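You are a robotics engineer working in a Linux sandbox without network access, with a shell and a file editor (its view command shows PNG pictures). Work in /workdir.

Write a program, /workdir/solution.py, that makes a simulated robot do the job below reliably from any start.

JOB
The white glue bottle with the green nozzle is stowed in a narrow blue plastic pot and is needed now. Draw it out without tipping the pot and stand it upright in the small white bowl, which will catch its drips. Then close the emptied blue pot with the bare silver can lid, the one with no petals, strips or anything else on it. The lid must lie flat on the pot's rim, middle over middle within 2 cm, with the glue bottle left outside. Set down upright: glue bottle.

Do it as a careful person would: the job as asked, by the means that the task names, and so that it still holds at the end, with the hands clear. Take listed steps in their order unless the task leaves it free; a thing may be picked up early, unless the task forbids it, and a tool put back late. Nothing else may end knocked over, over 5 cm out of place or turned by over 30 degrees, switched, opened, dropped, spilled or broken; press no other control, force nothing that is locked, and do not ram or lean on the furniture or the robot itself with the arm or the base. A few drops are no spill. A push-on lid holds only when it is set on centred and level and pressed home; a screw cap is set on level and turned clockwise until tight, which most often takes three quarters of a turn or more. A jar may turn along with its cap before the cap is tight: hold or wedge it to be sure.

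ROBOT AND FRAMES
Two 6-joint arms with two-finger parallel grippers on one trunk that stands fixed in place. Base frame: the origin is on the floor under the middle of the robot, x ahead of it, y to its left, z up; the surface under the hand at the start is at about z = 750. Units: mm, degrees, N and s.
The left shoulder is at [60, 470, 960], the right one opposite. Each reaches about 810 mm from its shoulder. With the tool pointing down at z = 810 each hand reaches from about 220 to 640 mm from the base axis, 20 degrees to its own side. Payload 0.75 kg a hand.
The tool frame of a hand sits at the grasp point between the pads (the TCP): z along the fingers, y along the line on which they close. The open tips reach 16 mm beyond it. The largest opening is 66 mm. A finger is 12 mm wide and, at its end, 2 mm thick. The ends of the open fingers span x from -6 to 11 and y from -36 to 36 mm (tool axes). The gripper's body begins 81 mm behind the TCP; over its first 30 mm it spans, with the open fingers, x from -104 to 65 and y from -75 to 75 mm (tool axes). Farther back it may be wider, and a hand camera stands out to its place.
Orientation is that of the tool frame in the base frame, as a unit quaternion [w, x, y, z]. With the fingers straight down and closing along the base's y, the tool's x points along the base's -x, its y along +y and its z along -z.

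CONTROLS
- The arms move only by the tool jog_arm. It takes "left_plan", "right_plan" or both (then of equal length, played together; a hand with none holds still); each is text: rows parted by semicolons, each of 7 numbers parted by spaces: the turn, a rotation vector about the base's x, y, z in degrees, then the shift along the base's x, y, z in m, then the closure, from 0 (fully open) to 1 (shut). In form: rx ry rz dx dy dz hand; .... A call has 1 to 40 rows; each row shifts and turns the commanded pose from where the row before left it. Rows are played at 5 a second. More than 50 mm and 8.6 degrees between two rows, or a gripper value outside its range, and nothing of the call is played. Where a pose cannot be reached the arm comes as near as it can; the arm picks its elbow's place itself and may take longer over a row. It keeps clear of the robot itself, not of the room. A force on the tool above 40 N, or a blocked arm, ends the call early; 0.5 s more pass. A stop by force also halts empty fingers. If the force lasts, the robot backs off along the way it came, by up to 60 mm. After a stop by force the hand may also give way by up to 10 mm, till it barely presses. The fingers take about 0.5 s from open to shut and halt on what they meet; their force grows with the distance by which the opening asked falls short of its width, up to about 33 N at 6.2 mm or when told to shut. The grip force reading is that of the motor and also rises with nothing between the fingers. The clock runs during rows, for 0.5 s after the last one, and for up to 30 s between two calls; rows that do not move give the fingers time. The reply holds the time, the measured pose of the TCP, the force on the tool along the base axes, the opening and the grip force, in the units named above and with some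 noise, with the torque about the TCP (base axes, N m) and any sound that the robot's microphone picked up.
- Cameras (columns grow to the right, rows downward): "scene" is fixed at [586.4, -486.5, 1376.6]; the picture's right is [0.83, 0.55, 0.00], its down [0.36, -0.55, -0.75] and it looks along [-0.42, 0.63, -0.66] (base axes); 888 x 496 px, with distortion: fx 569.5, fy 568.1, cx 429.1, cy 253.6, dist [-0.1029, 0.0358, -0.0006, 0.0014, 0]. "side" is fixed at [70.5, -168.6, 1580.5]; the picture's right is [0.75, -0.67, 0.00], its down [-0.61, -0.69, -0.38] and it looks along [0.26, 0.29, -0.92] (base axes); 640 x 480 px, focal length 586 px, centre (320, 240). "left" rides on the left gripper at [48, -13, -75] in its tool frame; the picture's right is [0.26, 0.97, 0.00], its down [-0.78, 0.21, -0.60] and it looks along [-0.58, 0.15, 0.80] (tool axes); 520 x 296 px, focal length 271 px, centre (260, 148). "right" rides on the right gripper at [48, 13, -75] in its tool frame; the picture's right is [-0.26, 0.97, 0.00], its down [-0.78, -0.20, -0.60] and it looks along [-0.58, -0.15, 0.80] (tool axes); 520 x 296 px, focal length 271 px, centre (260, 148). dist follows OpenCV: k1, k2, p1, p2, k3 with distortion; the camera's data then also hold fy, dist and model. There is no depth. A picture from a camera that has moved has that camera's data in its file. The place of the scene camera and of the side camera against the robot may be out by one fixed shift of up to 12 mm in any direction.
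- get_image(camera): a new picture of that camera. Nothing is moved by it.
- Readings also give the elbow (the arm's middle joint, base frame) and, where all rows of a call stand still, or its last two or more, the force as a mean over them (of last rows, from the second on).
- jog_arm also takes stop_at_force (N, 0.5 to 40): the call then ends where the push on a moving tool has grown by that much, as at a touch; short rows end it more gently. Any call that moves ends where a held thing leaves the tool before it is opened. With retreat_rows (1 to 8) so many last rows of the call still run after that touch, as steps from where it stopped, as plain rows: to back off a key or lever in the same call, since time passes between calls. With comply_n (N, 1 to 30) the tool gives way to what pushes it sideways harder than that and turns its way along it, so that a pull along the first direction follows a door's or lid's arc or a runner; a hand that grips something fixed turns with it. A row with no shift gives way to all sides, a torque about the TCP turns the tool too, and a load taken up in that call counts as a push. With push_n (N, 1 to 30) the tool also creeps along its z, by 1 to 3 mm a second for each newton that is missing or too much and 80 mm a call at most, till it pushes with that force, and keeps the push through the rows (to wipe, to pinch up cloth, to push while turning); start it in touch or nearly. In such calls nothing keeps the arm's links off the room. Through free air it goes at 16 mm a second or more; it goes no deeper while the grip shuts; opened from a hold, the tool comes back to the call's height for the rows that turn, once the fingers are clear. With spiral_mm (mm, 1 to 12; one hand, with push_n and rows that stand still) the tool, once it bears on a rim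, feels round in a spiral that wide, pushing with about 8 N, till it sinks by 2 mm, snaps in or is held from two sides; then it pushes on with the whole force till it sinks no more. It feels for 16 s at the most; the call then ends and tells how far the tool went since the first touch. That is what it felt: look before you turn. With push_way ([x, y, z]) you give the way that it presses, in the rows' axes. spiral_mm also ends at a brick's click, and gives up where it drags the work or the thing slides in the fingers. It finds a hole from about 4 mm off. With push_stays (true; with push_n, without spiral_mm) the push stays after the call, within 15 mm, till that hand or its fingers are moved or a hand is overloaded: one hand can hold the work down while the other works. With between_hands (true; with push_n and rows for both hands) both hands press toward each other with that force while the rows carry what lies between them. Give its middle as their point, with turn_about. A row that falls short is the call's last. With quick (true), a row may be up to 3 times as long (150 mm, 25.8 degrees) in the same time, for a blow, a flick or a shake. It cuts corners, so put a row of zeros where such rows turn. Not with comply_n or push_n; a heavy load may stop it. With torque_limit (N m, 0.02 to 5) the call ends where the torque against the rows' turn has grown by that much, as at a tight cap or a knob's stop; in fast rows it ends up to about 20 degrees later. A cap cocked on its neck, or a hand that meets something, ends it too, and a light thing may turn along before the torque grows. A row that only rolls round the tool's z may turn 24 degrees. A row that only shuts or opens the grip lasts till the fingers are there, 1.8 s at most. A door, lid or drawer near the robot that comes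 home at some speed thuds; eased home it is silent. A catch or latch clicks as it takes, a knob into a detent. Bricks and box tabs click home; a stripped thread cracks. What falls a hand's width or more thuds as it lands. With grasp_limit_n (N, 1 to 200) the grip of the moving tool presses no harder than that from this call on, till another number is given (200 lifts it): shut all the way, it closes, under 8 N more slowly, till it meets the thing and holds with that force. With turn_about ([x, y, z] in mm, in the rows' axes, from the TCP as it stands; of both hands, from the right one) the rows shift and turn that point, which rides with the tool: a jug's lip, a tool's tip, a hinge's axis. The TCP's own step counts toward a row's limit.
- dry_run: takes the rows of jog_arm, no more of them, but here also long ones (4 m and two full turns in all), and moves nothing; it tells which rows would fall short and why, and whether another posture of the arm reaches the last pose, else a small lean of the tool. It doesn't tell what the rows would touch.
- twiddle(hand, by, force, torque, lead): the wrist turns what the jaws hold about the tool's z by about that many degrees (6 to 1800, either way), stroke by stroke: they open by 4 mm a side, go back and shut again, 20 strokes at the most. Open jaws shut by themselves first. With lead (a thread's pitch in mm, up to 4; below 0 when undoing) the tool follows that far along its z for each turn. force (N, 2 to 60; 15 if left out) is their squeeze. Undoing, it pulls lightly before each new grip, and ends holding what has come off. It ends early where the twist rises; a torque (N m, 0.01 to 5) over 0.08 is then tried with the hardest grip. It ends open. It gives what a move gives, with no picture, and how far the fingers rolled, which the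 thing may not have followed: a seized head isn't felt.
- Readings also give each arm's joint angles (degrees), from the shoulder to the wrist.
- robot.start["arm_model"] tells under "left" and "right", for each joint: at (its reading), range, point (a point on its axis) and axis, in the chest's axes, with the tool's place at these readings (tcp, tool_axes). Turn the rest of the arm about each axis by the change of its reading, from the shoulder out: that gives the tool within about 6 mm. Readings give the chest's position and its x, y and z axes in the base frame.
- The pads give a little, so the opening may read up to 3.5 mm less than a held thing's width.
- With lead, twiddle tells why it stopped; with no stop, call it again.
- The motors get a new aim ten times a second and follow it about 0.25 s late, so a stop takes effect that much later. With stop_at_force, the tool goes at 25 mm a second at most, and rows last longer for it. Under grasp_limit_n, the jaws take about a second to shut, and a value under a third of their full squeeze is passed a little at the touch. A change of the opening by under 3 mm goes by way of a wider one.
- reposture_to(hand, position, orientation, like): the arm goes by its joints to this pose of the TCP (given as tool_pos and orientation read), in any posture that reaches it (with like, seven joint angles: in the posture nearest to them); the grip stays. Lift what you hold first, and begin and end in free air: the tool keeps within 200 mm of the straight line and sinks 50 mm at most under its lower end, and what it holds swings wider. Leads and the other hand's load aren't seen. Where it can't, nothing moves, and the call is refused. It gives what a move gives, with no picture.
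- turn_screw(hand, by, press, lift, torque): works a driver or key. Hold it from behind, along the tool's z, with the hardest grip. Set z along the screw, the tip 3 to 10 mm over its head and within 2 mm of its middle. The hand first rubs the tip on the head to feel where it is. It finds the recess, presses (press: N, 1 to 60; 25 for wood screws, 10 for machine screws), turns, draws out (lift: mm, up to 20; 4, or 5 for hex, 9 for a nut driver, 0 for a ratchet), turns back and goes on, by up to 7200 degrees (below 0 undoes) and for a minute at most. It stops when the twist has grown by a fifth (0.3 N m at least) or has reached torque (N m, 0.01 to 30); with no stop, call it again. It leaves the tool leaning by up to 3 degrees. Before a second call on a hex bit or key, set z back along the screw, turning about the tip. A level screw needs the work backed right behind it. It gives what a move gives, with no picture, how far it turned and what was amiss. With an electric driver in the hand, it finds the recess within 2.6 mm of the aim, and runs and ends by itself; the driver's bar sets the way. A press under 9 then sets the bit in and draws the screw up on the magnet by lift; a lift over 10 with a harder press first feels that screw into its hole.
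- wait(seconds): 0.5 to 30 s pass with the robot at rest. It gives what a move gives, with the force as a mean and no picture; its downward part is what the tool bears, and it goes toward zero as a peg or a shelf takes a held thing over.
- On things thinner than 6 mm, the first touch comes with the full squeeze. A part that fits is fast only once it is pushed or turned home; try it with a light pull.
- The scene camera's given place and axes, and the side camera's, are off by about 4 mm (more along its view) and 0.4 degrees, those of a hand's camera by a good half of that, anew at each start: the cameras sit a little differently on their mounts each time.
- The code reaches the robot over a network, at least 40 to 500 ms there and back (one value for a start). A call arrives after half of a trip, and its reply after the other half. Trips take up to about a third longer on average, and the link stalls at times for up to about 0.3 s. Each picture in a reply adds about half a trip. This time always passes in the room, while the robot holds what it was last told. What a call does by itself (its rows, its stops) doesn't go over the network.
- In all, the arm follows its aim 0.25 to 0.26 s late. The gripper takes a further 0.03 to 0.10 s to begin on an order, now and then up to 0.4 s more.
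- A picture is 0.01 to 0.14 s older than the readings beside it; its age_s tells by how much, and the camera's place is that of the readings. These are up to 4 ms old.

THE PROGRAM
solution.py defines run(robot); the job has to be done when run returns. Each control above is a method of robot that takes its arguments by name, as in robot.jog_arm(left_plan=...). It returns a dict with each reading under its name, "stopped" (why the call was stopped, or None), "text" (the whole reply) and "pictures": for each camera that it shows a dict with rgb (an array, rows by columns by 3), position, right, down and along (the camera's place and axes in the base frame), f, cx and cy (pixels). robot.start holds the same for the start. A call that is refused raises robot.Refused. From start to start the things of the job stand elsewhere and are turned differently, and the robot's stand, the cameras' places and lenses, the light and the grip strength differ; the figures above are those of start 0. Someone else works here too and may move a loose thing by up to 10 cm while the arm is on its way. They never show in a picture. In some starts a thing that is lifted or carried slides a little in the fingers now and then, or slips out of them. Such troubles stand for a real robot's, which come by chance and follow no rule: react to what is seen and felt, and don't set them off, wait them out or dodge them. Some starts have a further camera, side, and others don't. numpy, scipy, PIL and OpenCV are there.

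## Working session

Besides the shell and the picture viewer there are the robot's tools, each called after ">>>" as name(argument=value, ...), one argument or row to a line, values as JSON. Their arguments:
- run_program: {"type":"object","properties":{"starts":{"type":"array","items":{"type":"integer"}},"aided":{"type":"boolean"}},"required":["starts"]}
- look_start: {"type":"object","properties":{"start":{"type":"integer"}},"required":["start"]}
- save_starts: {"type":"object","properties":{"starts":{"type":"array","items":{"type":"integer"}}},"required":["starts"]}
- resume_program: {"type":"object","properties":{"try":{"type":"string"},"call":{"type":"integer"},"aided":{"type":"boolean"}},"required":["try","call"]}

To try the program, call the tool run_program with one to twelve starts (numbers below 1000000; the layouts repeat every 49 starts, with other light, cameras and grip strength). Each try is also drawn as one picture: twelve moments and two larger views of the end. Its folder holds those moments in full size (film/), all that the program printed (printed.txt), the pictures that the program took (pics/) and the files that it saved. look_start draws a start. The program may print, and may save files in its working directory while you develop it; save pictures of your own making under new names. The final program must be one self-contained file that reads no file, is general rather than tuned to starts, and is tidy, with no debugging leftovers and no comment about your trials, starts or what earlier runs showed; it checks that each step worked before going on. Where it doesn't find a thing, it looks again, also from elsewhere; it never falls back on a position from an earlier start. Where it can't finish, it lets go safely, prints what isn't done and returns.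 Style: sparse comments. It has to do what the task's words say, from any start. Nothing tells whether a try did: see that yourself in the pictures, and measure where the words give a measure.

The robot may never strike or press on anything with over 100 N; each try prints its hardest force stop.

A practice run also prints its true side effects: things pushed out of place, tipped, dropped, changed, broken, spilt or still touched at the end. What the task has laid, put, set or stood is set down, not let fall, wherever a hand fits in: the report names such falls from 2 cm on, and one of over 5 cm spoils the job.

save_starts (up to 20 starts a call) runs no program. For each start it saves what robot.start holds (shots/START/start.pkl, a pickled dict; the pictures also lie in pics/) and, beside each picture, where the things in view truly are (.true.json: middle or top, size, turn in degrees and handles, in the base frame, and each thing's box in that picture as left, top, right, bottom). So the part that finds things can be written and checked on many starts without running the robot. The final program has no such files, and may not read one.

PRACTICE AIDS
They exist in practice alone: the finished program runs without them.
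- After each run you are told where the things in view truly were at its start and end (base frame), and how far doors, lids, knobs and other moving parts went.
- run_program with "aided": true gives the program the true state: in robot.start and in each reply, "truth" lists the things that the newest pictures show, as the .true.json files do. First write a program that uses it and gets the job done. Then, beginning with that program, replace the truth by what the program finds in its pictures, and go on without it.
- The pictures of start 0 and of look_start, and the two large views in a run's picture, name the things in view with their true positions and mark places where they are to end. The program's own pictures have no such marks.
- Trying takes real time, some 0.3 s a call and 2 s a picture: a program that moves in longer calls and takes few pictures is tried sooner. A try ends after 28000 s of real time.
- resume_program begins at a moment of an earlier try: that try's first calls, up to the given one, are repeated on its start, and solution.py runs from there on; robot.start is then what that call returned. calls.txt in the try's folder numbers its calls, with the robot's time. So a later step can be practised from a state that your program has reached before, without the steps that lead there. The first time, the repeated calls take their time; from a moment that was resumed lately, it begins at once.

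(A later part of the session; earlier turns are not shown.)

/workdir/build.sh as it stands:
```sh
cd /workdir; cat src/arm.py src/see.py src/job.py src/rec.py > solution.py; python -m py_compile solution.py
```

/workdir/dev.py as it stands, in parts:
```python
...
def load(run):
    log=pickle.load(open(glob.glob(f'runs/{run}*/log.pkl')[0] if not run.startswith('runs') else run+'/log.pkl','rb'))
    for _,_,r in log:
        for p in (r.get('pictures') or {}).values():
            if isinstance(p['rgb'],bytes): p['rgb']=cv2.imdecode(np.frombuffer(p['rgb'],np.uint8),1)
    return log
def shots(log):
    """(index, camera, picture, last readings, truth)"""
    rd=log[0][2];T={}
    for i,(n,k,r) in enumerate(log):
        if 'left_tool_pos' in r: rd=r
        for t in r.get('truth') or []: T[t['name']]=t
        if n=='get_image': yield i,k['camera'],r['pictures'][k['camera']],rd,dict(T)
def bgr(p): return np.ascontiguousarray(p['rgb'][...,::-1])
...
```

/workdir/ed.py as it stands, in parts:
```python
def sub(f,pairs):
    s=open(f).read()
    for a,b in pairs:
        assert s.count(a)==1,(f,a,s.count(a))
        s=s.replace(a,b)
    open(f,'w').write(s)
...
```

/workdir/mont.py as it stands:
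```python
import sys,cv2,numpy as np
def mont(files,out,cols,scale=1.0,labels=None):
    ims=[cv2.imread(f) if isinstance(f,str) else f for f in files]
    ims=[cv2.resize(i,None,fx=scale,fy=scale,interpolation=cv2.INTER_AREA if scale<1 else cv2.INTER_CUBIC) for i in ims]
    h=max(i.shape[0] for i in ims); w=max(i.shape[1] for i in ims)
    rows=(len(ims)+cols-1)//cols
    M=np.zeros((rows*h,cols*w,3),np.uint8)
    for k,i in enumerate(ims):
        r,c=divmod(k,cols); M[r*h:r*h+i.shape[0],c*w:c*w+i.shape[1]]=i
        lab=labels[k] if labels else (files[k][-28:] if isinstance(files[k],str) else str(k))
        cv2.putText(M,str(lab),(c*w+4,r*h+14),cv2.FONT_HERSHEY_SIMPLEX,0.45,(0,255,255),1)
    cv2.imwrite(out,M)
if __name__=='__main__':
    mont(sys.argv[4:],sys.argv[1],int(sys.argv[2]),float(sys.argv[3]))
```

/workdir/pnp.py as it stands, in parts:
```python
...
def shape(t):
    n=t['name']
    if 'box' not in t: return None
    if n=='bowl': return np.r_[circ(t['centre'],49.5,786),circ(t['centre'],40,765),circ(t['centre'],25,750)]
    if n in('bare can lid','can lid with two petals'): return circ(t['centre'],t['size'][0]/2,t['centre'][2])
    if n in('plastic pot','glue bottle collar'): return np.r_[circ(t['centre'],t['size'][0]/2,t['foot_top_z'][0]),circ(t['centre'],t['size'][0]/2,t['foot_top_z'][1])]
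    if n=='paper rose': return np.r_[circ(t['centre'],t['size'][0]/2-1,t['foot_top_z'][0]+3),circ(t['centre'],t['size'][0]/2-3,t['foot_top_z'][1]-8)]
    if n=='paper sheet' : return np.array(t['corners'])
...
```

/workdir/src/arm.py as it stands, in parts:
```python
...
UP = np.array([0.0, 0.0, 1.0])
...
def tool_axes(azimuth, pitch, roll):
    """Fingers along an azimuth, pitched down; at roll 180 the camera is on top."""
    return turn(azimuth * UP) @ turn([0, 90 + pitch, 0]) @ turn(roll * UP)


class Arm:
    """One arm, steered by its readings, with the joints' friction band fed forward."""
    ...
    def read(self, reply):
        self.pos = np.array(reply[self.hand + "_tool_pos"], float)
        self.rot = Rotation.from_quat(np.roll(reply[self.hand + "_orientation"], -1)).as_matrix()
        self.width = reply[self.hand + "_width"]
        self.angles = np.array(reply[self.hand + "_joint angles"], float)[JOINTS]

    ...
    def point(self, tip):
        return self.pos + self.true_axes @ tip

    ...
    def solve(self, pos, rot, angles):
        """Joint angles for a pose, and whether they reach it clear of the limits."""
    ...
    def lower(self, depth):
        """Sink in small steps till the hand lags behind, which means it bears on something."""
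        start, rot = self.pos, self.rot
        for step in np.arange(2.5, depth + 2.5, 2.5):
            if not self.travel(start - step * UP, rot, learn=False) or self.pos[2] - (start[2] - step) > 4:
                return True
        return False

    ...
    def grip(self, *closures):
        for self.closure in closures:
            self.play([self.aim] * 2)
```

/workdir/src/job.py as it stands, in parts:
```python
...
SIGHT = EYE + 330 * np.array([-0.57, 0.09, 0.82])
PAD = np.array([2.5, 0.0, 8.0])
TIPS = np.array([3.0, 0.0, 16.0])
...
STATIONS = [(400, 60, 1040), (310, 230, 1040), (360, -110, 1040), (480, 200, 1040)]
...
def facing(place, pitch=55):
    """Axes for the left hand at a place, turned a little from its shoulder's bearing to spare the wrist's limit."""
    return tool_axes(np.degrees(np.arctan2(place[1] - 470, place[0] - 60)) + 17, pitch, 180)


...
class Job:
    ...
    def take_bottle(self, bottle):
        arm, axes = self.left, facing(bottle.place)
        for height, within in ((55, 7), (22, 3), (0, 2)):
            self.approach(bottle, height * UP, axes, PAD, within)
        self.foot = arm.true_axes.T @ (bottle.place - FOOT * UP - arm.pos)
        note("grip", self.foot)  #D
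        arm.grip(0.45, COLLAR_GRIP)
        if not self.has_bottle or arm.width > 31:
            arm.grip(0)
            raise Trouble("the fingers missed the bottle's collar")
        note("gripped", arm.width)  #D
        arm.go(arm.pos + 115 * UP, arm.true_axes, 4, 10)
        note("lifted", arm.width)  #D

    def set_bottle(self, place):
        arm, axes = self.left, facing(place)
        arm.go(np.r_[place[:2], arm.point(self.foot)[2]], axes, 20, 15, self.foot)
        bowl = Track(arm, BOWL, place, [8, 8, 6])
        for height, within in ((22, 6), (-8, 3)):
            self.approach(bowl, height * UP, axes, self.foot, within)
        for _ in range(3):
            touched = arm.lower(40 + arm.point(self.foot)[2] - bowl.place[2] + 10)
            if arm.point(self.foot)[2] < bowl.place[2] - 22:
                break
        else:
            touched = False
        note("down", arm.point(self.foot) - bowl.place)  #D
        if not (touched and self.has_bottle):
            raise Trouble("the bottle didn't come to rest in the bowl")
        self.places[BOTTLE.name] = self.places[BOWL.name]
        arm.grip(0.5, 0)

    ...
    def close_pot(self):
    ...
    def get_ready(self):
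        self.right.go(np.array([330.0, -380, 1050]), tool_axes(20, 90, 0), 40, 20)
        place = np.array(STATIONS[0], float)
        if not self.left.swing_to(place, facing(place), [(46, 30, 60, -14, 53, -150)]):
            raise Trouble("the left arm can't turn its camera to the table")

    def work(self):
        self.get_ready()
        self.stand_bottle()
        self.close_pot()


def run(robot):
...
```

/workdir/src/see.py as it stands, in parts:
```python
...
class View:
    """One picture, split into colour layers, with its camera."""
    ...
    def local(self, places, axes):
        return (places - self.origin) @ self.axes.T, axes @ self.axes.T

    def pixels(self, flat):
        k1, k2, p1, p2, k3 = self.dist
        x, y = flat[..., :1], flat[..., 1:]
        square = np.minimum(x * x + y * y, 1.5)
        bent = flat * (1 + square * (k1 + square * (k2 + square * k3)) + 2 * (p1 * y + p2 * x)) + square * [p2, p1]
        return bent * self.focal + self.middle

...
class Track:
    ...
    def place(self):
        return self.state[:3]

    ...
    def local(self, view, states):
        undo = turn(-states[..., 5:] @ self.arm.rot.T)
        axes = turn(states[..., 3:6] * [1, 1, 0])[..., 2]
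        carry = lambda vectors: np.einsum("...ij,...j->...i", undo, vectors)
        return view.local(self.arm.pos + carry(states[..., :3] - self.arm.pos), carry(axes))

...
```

```bash
cd /workdir && cat > t_low.py <<'EOF'
import sys
from dev import *
from scipy.spatial.transform import Rotation
def show(run,a,b,hand='left'):
    log=load('runs/'+run)
    T={}
    for i,(n,k,r) in enumerate(log):
        for t in r.get('truth') or []: T[t['name']]=t
        if a<=i<=b and hand+'_tool_pos' in r:
            q=Rotation.from_quat(np.roll(r[hand+'_orientation'],-1))
            print(i,n[:4],np.array(r[hand+'_tool_pos']),'F',np.array(r[hand+'_ft_force']),'T',np.round(r[hand+'_torque'],2).tolist(),'w',r[hand+'_width'],r[hand+'_gripper_force'],'rv',q.as_rotvec(degrees=True),T['glue bottle']['centre'],T['glue bottle']['tilt'])
if __name__=='__main__': show(sys.argv[1],int(sys.argv[2]),int(sys.argv[3]))
EOF
python t_low.py 015_start3 22 43; python rep.py 015; for s in 15 17 18; do grep -n "down" runs/015_start$s/notes.txt | grep -v lid; done
```

```text
23 jog_ [515.4  -6.1 863.7] F [-9.9 10.6  1.5] T [-0.29, -0.27, -0.08] w 36.0 0.1 rv [159.  -41.3  49.4] [520.0, -10.0, 812.0] 0
24 jog_ [516.5  -7.  865.1] F [-1.2  1.8  5.5] T [0.2, 0.0, 0.01] w 28.5 20.8 rv [158.4 -41.8  50. ] [521.0, -10.0, 812.0] 1
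25 jog_ [516.   -6.3 979. ] F [ -1.9   4.  -10.1] T [-0.26, -0.29, -0.09] w 26.8 14.4 rv [158.5 -41.8  49.8] [520.0, -9.0, 910.0] 0
26 jog_ [306.5 143.1 977.5] F [  9.1 -13.6   0.5] T [0.38, 0.22, 0.16] w 26.8 13.5 rv [155.3 -49.2  48.6] [311.0, 140.0, 909.0] 0
27 jog_ [306.  142.3 927.5] F [ 0.7 -1.4  7.3] T [0.35, 0.14, 0.26] w 26.8 13.7 rv [155.  -49.5  49.2] [310.0, 139.0, 859.0] 0
29 jog_ [306.1 142.1 895.6] F [-0.7 -3.   6.2] T [0.38, 0.08, 0.28] w 26.8 13.4 rv [154.9 -49.6  49.1] [310.0, 139.0, 827.0] 0
31 jog_ [305.7 142.8 892.1] F [-0.7 -2.5  6.3] T [0.38, 0.04, 0.24] w 26.8 13.6 rv [155.  -49.7  49.2] [310.0, 139.0, 823.0] 0
32 jog_ [306.2 141.1 889.5] F [-1.1  2.9  3.2] T [0.05, 0.07, 0.04] w 26.8 13.2 rv [154.4 -49.9  49.2] [311.0, 137.0, 821.0] 0
33 jog_ [305.6 141.3 886.9] F [-2.4  6.5  0.5] T [-0.33, -0.02, -0.23] w 26.8 13.5 rv [154.9 -49.6  48.9] [310.0, 138.0, 818.0] 0
34 jog_ [305.7 141.6 884.6] F [ 0.7 -1.7  6.2] T [0.35, 0.03, 0.28] w 26.8 13.7 rv [155.  -49.7  49.2] [310.0, 138.0, 816.0] 0
35 jog_ [305.9 141.  883.8] F [ 0.4 -2.8  6.8] T [0.33, 0.05, 0.27] w 26.8 14.3 rv [154.6 -49.8  49.4] [311.0, 137.0, 815.0] 0
36 jog_ [307.  140.6 883.8] F [-2.  -0.3  9.3] T [0.31, 0.02, 0.24] w 26.8 14.2 rv [154.3 -49.7  49.6] [311.0, 137.0, 815.0] 0
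37 jog_ [308.6 139.1 883.4] F [ 0.  -1.2 12.8] T [0.34, -0.08, 0.29] w 26.8 14.0 rv [153.6 -49.5  50.8] [312.0, 136.0, 815.0] 1
38 jog_ [308.8 138.6 883.5] F [-2.4  2.5  8.9] T [0.25, 0.0, 0.26] w 26.8 13.7 rv [153.6 -49.4  51. ] [312.0, 135.0, 815.0] 1
39 jog_ [310.8 136.3 883.5] F [ 0.6 -0.2 10.9] T [0.2, -0.03, 0.18] w 26.8 13.7 rv [152.9 -49.2  51.7] [313.0, 134.0, 815.0] 2
40 jog_ [311.6 135.5 883.8] F [-2.5  3.3  9.3] T [0.27, -0.09, 0.3] w 26.8 13.6 rv [152.6 -49.   52.5] [314.0, 133.0, 815.0] 3
41 jog_ [313.  134.9 883.3] F [-2.3 -0.5  9.8] T [0.32, -0.28, 0.17] w 26.8 14.0 rv [152.  -48.9  52.8] [315.0, 132.0, 815.0] 3
42 jog_ [313.4 135.3 982. ] F [  2.2  -2.6 -11.2] T [-0.27, -0.14, -0.18] w 26.8 14.4 rv [152.  -49.   52.6] [316.0, 133.0, 914.0] 3
43 jog_ [315.8 240.9 984.7] F [  9.8 -11.5  -1.9] T [-0.29, -0.22, -0.18] w 26.8 14.0 rv [161.1 -35.3  51.1] [315.0, 241.0, 916.0] 6
  3 t0 foot(-1,-4) [41 bottle didn't come to rest in bowl] foot(-7,1) [61 bottle didn't come to rest in bowl] foot(-12,0) [80 bottle didn't come to rest in bowl] foot(-19,7) [115 glue bottle [306. 136. 787.] failed] END bot(66,15,-23)t94 lid(-90,-200,40)t0 bowl:21mm,-9deg,t70 | lbowl.65 lbottle.26
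  4 t1 foot(1,-3) plan(9,80,4,100) ld(-7,-2) ld(-1,-8) END bot(1,-3,46)t0 lid(-1,-8,47)t0 | lbowl.78 lbottle.62 rlid.60 lpot.47 llid.80
 15 [26 26 row 34 (left): held thing left tool;] [26 left was stopped on its way] [46 46 row 11 (left): held thing left tool;] [46 left was stopped on its way] t1 foot(-3,-3) plan(21,100,4,100) ld(-5,-5) ld(1,-10) END bot(-2,-2,46)t0 lid(1,-10,47)t0 pot:15mm,11deg,t0 | lbowl.12 lbottle.61 rlid.51 lpot.56 llid.70
 16 [27 27 row 29 (left): held thing left tool;] [27 left was stopped on its way] t0 foot(4,-6) [67 bottle didn't come to rest in bowl] foot(4,-8) plan(48,110,10,100) ld(-2,-3) ld(0,-5) END bot(-1,-1,46)t0 lid(0,-5,47)t0 pot:11mm,2deg,t0 | lbowl.61 lbottle.62 rlid.58 lpot.42 llid.84
 17 t4 foot(3,0) plan(36,100,4,100) ld(-3,-5) ld(3,-10) END bot(3,1,46)t0 lid(2,-10,47)t0 | lbowl.57 lbottle.74 rlid.52 lpot.55 llid.71
 18 t2 foot(-1,-3) [63 blue pot [466. -16. 842.] failed] [71 blue pot [466. -16. 842.] failed] [79 blue pot [466. -20. 842.] failed] [87 blue pot [466. -20. 842.] failed] plan(32,100,4,100) ld(1,-4) ld(5,-10) END bot(0,-3,46)t0 lid(5,-11,47)t0 | lbowl.79 lbottle.61 rlid.57 lpot.36 llid.65
 19 t1 foot(1,-1) plan(36,100,4,100) ld(-1,-4) ld(2,-8) END bot(1,-1,46)t0 lid(2,-8,47)t0 | lbowl.59 lbottle.63 rlid.61 lpot.39 llid.68
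 20 t2 foot(1,-1) plan(21,90,10,100) ld(-4,-5) ld(2,-5) END bot(1,-3,46)t0 lid(1,-4,47)t0 pot:7mm,-2deg,t0 | lbowl.78 lbottle.63 rlid.53 lpot.39 llid.74
 21 t1 foot(-3,-3) plan(21,90,10,100) ld(-4,-3) ld(0,-2) END bot(-3,-2,46)t0 lid(0,-3,47)t0 pot:6mm,-4deg,t0 | lbowl.79 lbottle.66 rlid.52 lpot.42 llid.77
 22 t5 [30 30 row 15 (left): held thing left tool;] [30 left was stopped on its way] [33 glue bottle [514.  -8. 865.] failed] END bot(69,-126,-5)t90 lid(-91,-204,40)t0 | lbowl.93 lbottle.00
83:#84 down [ -4.4   2.3 -34.6]
44:#47 down [  2.2  -3.  -28.9]
44:#46 down [  2.5  -3.9 -35.5]
```

```bash
cd /workdir && cat > t_slide.py <<'EOF'
import sys,glob,pickle,numpy as np
from scipy.spatial.transform import Rotation
np.set_printoptions(precision=0,suppress=True,linewidth=200)
for p in sys.argv[1:]:
  for run in sorted(glob.glob(f'runs/{p}*'),key=lambda r:int(r.split('start')[-1])):
    log=pickle.load(open(run+'/log.pkl','rb'));T={};out=[];prev=None
    for i,(n,k,r) in enumerate(log):
        for t in r.get('truth') or []: T[t['name']]=t
        if n!='jog_arm' or 'left_plan' not in k: continue
        cl=float(k['left_plan'].split(';')[-1].split()[-1])
        if cl>0.6:
            d=np.array(T['glue bottle collar']['centre'])-r['left_tool_pos']
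            cur=(round(d[2]),r['left_width'])
            if prev is None or abs(cur[0]-prev[0])>2 or abs(cur[1]-prev[1])>0.4 or r['stopped']:
                out.append(f"#{i}:{cur[0]}/{cur[1]}/{r['left_gripper_force']:.0f}N"+('!'+r['stopped'].split('(')[0].split('row')[-1] if r['stopped'] else ''));prev=cur
        else: prev=None
    print(run[5:],' '.join(out))
EOF
python t_slide.py 012 013 014 015
```

```text
012_start0 #22:-4/26.1/33N
012_start1 #24:-7/26.7/28N #68:-6/26.5/28N #112:-3/26.6/28N #155:-4/26.1/28N
012_start2 #24:-10/26.6/28N
012_start3 #22:-6/26.4/22N #23:-214/0.0/18N! 32 
012_start4 #22:-9/26.4/29N #23:-193/0.0/23N! 28 
012_start5 #22:-1/26.4/33N #37:-4/26.1/33N
012_start8 #24:-2/26.3/34N #72:-4/26.3/33N #111:-1/26.2/33N #112:-1/26.6/34N #155:-4/26.1/33N #205:-4/26.1/33N
012_start9 #25:-6/26.2/24N
012_start10 #28:-6/26.2/33N
012_start14 #28:-9/26.3/33N #43:-8/26.2/33N! 1  #49:-8/26.2/33N! 8  #53:-8/26.2/34N! 9  #54:-8/26.2/34N! 2  #74:-12/26.2/33N #75:-8/26.2/32N #80:-11/26.2/33N #84:-8/26.2/33N #86:-8/26.2/33N! 9  #88:-8/26.2/33N! 4 Traceback (most recent call last):
  File "/workdir/t_slide.py", line 6, in <module>
    log=pickle.load(open(run+'/log.pkl','rb'));T={};out=[];prev=None
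                    ~~~~^^^^^^^^^^^^^^^^^^^^^
FileNotFoundError: [Errno 2] No such file or directory: 'runs/013_start3/log.pkl'
```

```bash
cd /workdir && python t_slide.py 014 015; python - <<'EOF'
import pickle
log=pickle.load(open('/workdir/runs/015_start22/log.pkl','rb'))
print(log[30][2]['text'])
print([t for t in log[0][2]['truth'] if 'glue' in t['name'] or 'pot' in t['name']])
EOF
```

```text
014_start2 #25:-11/26.8/14N #41:-8/26.7/14N
014_start3 #31:-4/26.6/14N
014_start4 #24:-3/27.4/18N
014_start14 #23:-8/26.7/20N #24:-11/26.7/19N #26:-8/26.7/20N #32:-5/26.7/20N #45:-2/26.6/20N
015_start3 #24:0/28.5/21N #25:-16/26.8/14N
015_start4 #25:-4/27.1/16N #26:-5/26.6/15N
015_start15 #25:-8/26.5/22N #26:-124/23.7/0N! 34  #45:-6/26.5/22N #46:-49/23.4/0N! 11  #60:-4/26.2/22N #79:-1/26.2/23N
015_start16 #26:-6/26.5/21N #27:-104/23.6/0N! 29  #48:-2/26.5/20N
015_start17 #26:-1/27.4/18N #27:-1/26.7/16N #29:-4/26.7/16N
015_start18 #27:2/28.0/14N #28:1/26.9/11N
015_start19 #29:-7/26.7/18N #31:-10/26.7/19N #36:-7/26.7/19N #53:-4/26.5/19N
015_start20 #25:-10/26.6/19N
015_start21 #22:-2/27.0/13N #23:-14/26.8/13N
015_start22 #28:0/26.9/16N #30:-217/23.1/0N! 15 
t: 64.4
left_tool_pos: [318.0, 54.8, 981.0]
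left_orientation: [0.124, 0.892, -0.332, 0.281]
left_ft_force: [-6.6, 12.5, -2.4]
left_torque: [-0.07, -0.09, -0.02]
left_width: 23.1
left_gripper_force: 0.1
left_joint angles: [62.4, 7.1, 0.0, 103.9, -18.2, 36.0, -146.8]
left_elbow: [105.6, 384.5, 1249.5]
right_tool_pos: [328.0, -381.7, 1057.5]
right_orientation: [0.011, -0.173, 0.985, 0.009]
right_ft_force: [5.2, 2.1, 5.8]
right_torque: [-0.14, 0.4, -0.01]
right_width: 66.2
right_gripper_force: 0.1
right_joint angles: [17.6, -15.5, 0.0, 107.0, 0.9, 87.1, -2.4]
right_elbow: [36.6, -475.3, 1264.3]
left joints allow a turn about the tool's z of: [20.0, -320.0]
chest position: [0.2, -0.1, 960.0]
chest axes: [[1.0, 0.0, 0.0], [0.0, 1.0, 0.0], [0.0, 0.0, 1.0]]
heard: thud
stopped in row 15 (left hand): the held thing left the tool; the commanded pose is now the measured one
[{'name': 'glue bottle', 'centre': [520.0, -10.0, 812.0], 'size': [54.0, 28.0, 116.0], 'yaw': -90.0, 'tilt': 0, 'foot_top_z': [754.0, 870.0]}, {'name': 'plastic pot', 'centre': [520.0, -10.0, 796.0], 'size': [63.0, 63.0, 92.0], 'yaw': -90.0, 'tilt': 0, 'foot_top_z': [750.0, 842.0]}, {'name': 'glue nozzle', 'centre': [520.0, -10.0, 883.0], 'handles': [[520.0, -10.0, 882.0]], 'moves': 'turns', 'axis': [0.0, 0.0, 1.0], 'pivot': [520.0, -10.0, 874.0], 'now': 180.0, 'shut_open': [0.0, 180.0]}, {'name': 'glue bottle collar', 'centre': [520.0, -10.0, 865.0], 'size': [28.0, 28.0, 17.0], 'yaw': -90.0, 'tilt': 0, 'foot_top_z': [856.0, 873.0]}, {'name': 'hot glue stick', 'centre': [581.0, 338.0, 884.0], 'moves': 'slides', 'axis': [0.98, 0.17, 0.0], 'now': 0.0, 'shut_open': [0.0, 44.0]}, {'name': 'glue gun switch', 'centre': [621.0, 345.0, 907.0], 'moves': 'slides', 'axis': [0.98, 0.17, 0.0], 'now': 0.0, 'shut_open': [0.0, 12.0]}, {'name': 'glue gun', 'centre': [671.0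, 354.0, 838.0], 'size': [142.0, 44.0, 131.0], 'yaw': 10.0, 'tilt': 0, 'foot_top_z': [772.0, 903.0]}]
```

```bash
cd /workdir && ls runs/015_start22 runs/015_start22/film | head -40; cat mont.py; python - <<'EOF'
from dev import *
log=load('runs/015_start22')
print([(i,c) for i,c,p,rd,T in shots(log)])
ims=[];labs=[]
for i,c,p,rd,T in shots(log):
    if i in (27,33,36,37,38): ims.append(cv2.resize(bgr(p),(888,500),interpolation=cv2.INTER_CUBIC));labs.append(f'{i}{c}')
mont(ims[:4],'v/a.png',2,1.0,labs)
EOF
```

```text
runs/015_start22:
calls.txt
film
film.png
log.pkl
notes.txt
pics
printed.txt
solution.py

runs/015_start22/film:
00_0s.png
01_6s.png
02_15s.png
03_21s.png
04_34s.png
05_42s.png
06_61s.png
07_69s.png
08_77s.png
09_82s.png
10_87s.png
11_88s.png
import sys,cv2,numpy as np
def mont(files,out,cols,scale=1.0,labels=None):
    ims=[cv2.imread(f) if isinstance(f,str) else f for f in files]
    ims=[cv2.resize(i,None,fx=scale,fy=scale,interpolation=cv2.INTER_AREA if scale<1 else cv2.INTER_CUBIC) for i in ims]
    h=max(i.shape[0] for i in ims); w=max(i.shape[1] for i in ims)
    rows=(len(ims)+cols-1)//cols
    M=np.zeros((rows*h,cols*w,3),np.uint8)
    for k,i in enumerate(ims):
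        r,c=divmod(k,cols); M[r*h:r*h+i.shape[0],c*w:c*w+i.shape[1]]=i
        lab=labels[k] if labels else (files[k][-28:] if isinstance(files[k],str) else str(k))
        cv2.putText(M,str(lab),(c*w+4,r*h+14),cv2.FONT_HERSHEY_SIMPLEX,0.45,(0,255,255),1)
    cv2.imwrite(out,M)
if __name__=='__main__':
    mont(sys.argv[4:],sys.argv[1],int(sys.argv[2]),float(sys.argv[3]))
[(4, 'scene'), (5, 'side'), (6, 'left'), (8, 'left'), (10, 'left'), (14, 'left'), (16, 'left'), (20, 'left'), (22, 'left'), (24, 'left'), (26, 'left'), (33, 'left'), (35, 'scene'), (36, 'side'), (37, 'left'), (39, 'scene'), (40, 'side'), (41, 'left'), (43, 'scene'), (44, 'side'), (45, 'left'), (47, 'scene'), (48, 'side'), (49, 'left')]
```

View /workdir/v/a.png

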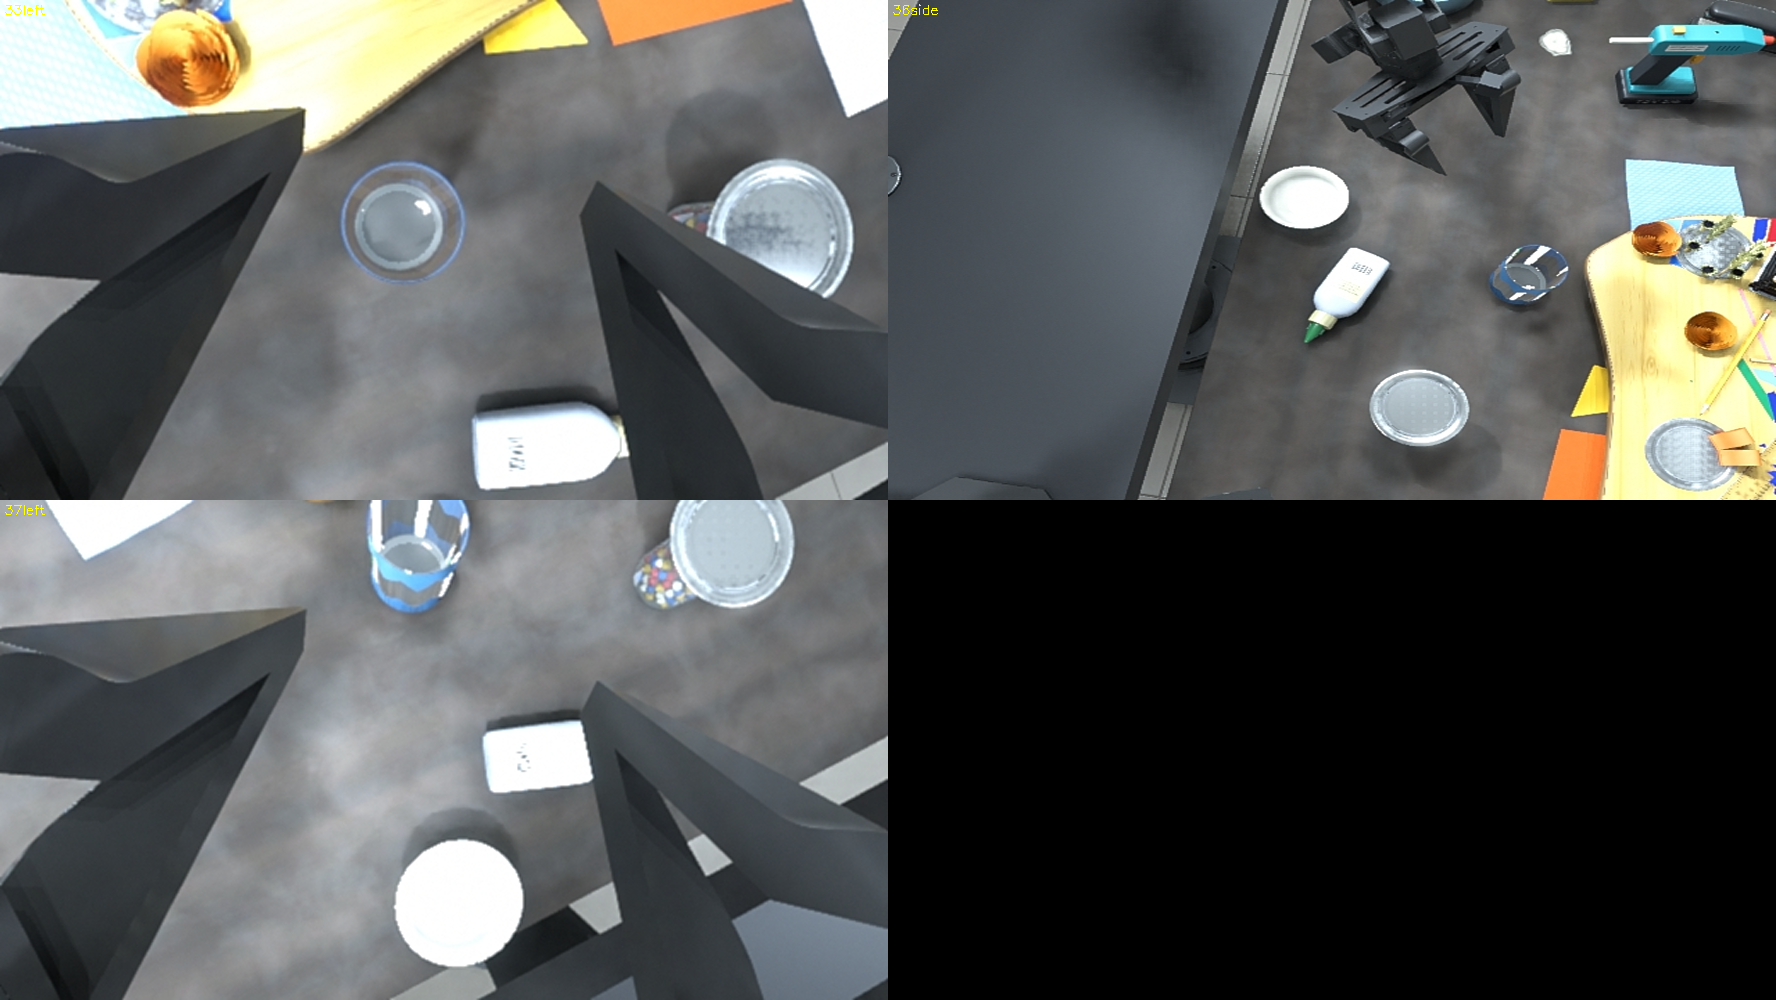

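```bash
cd /workdir && cat lib.py; python - <<'EOF'
from lib import *
ims=[];labs=[]
for run in ('015_start17','015_start19','015_start20','015_start21','015_start4','015_start22'):
    log=load('runs/'+run)
    best={}
    for i,c,p,rd,T in shots(log):
        if c not in('scene','right'): continue
        v=View(p);col=np.array(T['glue bottle collar']['centre'],float)
        l,_=v.local(col,UP);px=v.pixels(l[:2]/l[2])
        h,w=p['rgb'].shape[:2]
        if l[2]>50 and 25<px[0]<w-25 and 25<px[1]<h-25 and (c=='right' or i>40):
            if c not in best or l[2]<best[c][0]: best[c]=(l[2],i,px,p)
    for c,(d,i,px,p) in best.items():
        r=int(75*p['f']/d);im=cv2.getRectSubPix(bgr(p),(2*r,2*r),tuple(map(float,px)))
        ims.append(cv2.resize(im,(300,300),interpolation=cv2.INTER_CUBIC));labs.append(f'{run[-2:]} {c} {i}')
mont(ims,'v/a.png',5,1.0,labs)
EOF
```

```text
import os
from dev import *
exec(''.join(x for f in ('arm','see') for x in open(f'src/{f}.py') if '#D' not in x))
NAMES={'glue bottle':'glue bottle collar','white bowl':'bowl','bare can lid':'bare can lid','blue pot':'plastic pot'}
class FakeArm:
    def __init__(s,hand): s.hand=hand; s.skew=np.zeros(3); s.skew_doubt=3.0; s.skew_posture=np.zeros(6)
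    skew_drift=Arm.skew_drift
    @property
    def true_axes(s): return s.rot@turn(s.skew)
    def read(s,r):
        s.angles=np.array(r[s.hand+'_joint angles'],float)[JOINTS]
        s.pos=np.array(r[s.hand+'_tool_pos'],float); s.rot=Rotation.from_quat(np.roll(r[s.hand+'_orientation'],-1)).as_matrix()
def overlay(p,v,tr,state=None,col=(0,0,255),k=2):
    im=cv2.resize(bgr(p),None,fx=k,fy=k,interpolation=cv2.INTER_CUBIC)
    c,a=tr.local(v,tr.state if state is None else state)
    for o in tr.thing.outlines:
        for q in v.hull(c,a,o.circles)[0]:
            if np.isfinite(q).all() and np.abs(q).max()<2000: cv2.circle(im,tuple(np.round((q+.5)*k-.5).astype(int)),1,col,-1)
    return im
```

View /workdir/v/a.png

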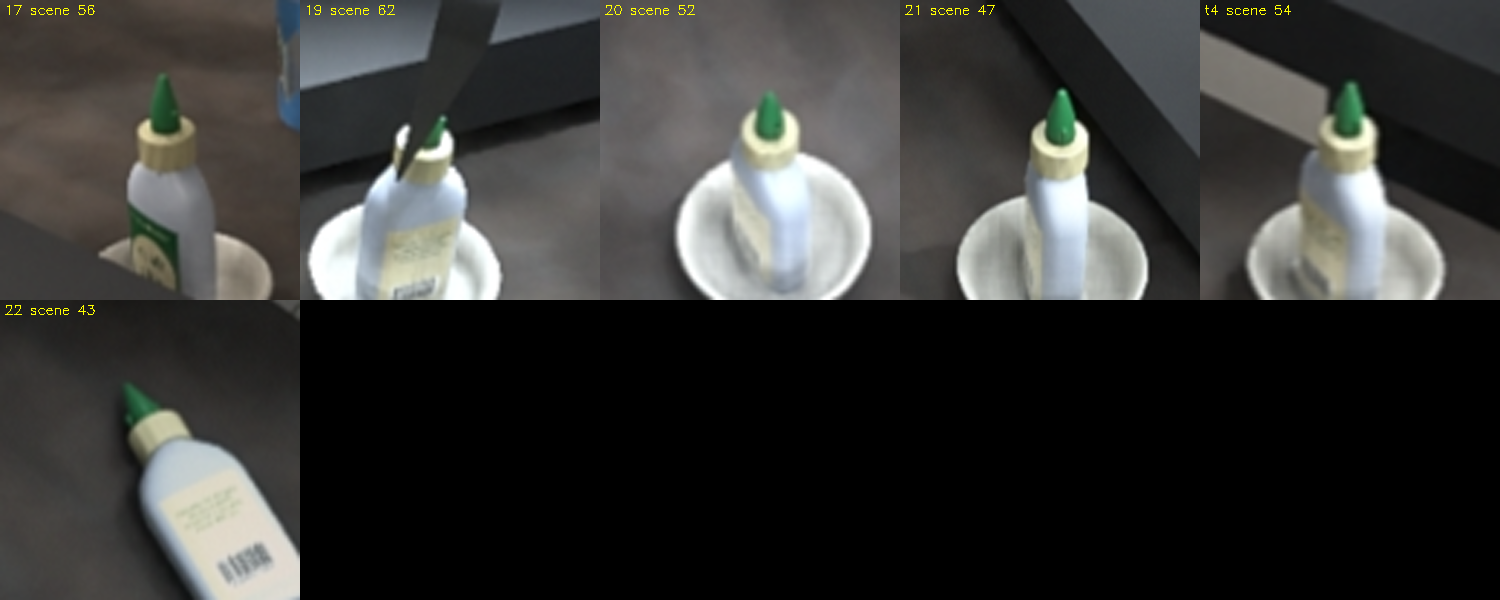

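```bash
cd /workdir && cat > t_reach.py <<'EOF'
from lib import *
class R: pass
log=load('runs/015_start22');r=R();r.start=log[0][2]
arm=Arm(r,'left');print(arm.limits.T)
def sol(pos,rot):
    out=[]
    for seed in [(46,30,60,-14,53,-150),(46,30,60,-14,53,150),(46,30,60,30,53,100),(46,30,60,-40,53,-100)]:
        a,ok=arm.solve(np.array(pos,float),rot,np.array(seed,float))
        if ok and not any(np.abs(a-b).max()<1 for b in out): out.append(a)
    return out
if __name__=='__main__':
  np.set_printoptions(precision=0)
  for pos in [(520,-10,855),(520,-10,980),(470,90,855),(520,90,980)]:
    for pitch in (55,65,75):
        for az in (-90,-75):
            print(pos,pitch,az,*sol(pos,tool_axes(az,pitch,180)))
EOF
python t_reach.py; python - <<'EOF'
import json,glob,collections
c=collections.Counter()
for f in glob.glob('/workdir/shots/*/pics/*scene*.true.json'):
    T=json.load(open(f));T=T if isinstance(T,list) else T.get('things',T)
    for t in T:
        if t['name']=='glue bottle': c[(tuple(t['centre'][:2]),t['yaw'])]+=1
print(c)
EOF
```

```text
[[-175. -104.    2. -175. -105. -175.]
 [ 175.   70.  178.  175.  126.  175.]]
(520, -10, 855) 55 -90 [ 38.  60.  37.  30.  63. 119.]
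(520, -10, 855) 55 -75 [ 41.  53.  51.  26.  49. 133.]
(520, -10, 855) 65 -90
(520, -10, 855) 65 -75 [ 42.  62.  31.  14.  66. 144.]
(520, -10, 855) 75 -90
(520, -10, 855) 75 -75
(520, -10, 980) 55 -90
(520, -10, 980) 55 -75 [ 41.  50.  32.  20.  69. 143.]
(520, -10, 980) 65 -90
(520, -10, 980) 65 -75
(520, -10, 980) 75 -90
(520, -10, 980) 75 -75
(470, 90, 855) 55 -90 [33. 37. 83. 41. 48. 98.]
(470, 90, 855) 55 -75 [ 35.  33.  90.  39.  36. 112.]
(470, 90, 855) 65 -90 [ 36.  38.  76.  25.  53. 113.]
(470, 90, 855) 65 -75 [ 38.  35.  82.  21.  45. 130.]
(470, 90, 855) 75 -90 [ 39.  41.  68.  13.  62. 123.]
(470, 90, 855) 75 -75 [ 40.  39.  72.  10.  57. 140.]
(520, 90, 980) 55 -90 [ 30.  38.  55.  32.  71. 113.]
(520, 90, 980) 55 -75 [ 32.  32.  65.  27.  58. 127.]
(520, 90, 980) 65 -90 [ 33.  43.  43.  21.  80. 122.]
(520, 90, 980) 65 -75 [ 34.  37.  53.  17.  71. 136.]
(520, 90, 980) 75 -90 [ 36.  53.  21.  12.  97. 128.]
(520, 90, 980) 75 -75 [ 36.  47.  33.   9.  88. 142.]
Counter({((470.0, 40.0), -90.0): 20, ((520.0, 40.0), -90.0): 8, ((470.0, -10.0), -90.0): 8, ((470.0, 90.0), -90.0): 6, ((520.0, 90.0), -90.0): 4, ((520.0, -10.0), -90.0): 3})
```

```bash
cd /workdir && cp src/job.py src/job2.py && cat ed.py build.sh && python - <<'EOF'
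from ed import *
sub('src/job.py',[("PAD = np.array([2.5, 0.0, 8.0])","PAD = np.array([11.0, 0.0, -1.0])"),
("place[0] - 60)) + 17, pitch, 180)","place[0] - 60)) - 31, pitch, 180)"),
("[(46, 30, 60, -14, 53, -150)]","[(40, 35, 60, 25, 55, 130)]"),
("""        for height, within in ((55, 7), (22, 3), (0, 2)):
""","""        arm.grip(0.3)
        for height, within in ((62, 7), (25, 3), (0, 2)):
"""),
("""        self.close_pot()

""","""        #self.close_pot()

"""),
("""        for _ in range(3):
            touched = arm.lower(40 + arm.point(self.foot)[2] - bowl.place[2] + 10)
            if arm.point(self.foot)[2] < bowl.place[2] - 22:
                break
        else:
            touched = False
""","""        touched = arm.lower(40 + arm.point(self.foot)[2] - bowl.place[2] + 10)
"""),
("arm.grip(0.5, 0)","arm.grip(0.5, 0.2)"),
])
EOF
sh build.sh; python - <<'EOF'
from t_reach import *
exec(open('src/job.py').read().split('def apart')[0])
np.set_printoptions(precision=0)
for pos in STATIONS+[(520,-10,985),(520,90,985),(470,-10,985),(227,-92,985),(227,267,985),(405,-92,985),(405,267,985),(227,267,870),(227,-92,870)]: print(pos,*sol(pos,facing(np.array(pos))))
EOF
```

```text
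def sub(f,pairs):
    s=open(f).read()
    for a,b in pairs:
        assert s.count(a)==1,(f,a,s.count(a))
        s=s.replace(a,b)
    open(f,'w').write(s)
def between(f,a,b,new):
    s=open(f).read();assert s.count(a)==1,(a,s.count(a));i=s.index(a);j=s.index(b,i) if b else len(s)
    open(f,'w').write(s[:i]+new+s[j:])
cd /workdir; cat src/arm.py src/see.py src/job.py src/rec.py > solution.py; python -m py_compile solution.py
[[-175. -104.    2. -175. -105. -175.]
 [ 175.   70.  178.  175.  126.  175.]]
(400, 60, 1040) [ 43.  16.  80.  25.  58. 133.]
(310, 230, 1040) [ 30. -19. 120.  29.  56. 124.]
(360, -110, 1040)
(480, 200, 1040) [ 24.   9.  89.  26.  56. 131.]
(520, -10, 985) [ 40.  52.  28.  21.  72. 141.]
(520, 90, 985) [ 33.  31.  67.  25.  56. 133.]
(470, -10, 985) [ 43.  39.  52.  23.  62. 136.]
(227, -92, 985) [ 67.  28.  71.  26.  55. 132.]
(227, 267, 985) [ 31. -32. 141.  34.  53. 112.]
(405, -92, 985) [ 52.  49.  33.  22.  70. 140.]
(405, 267, 985) [ 19.  -5. 118.  33.  45. 119.]
(227, 267, 870) [ 31. -14. 155.  62.  30.  77.]
(227, -92, 870) [ 67.  36.  81.  34.  39. 120.]
```

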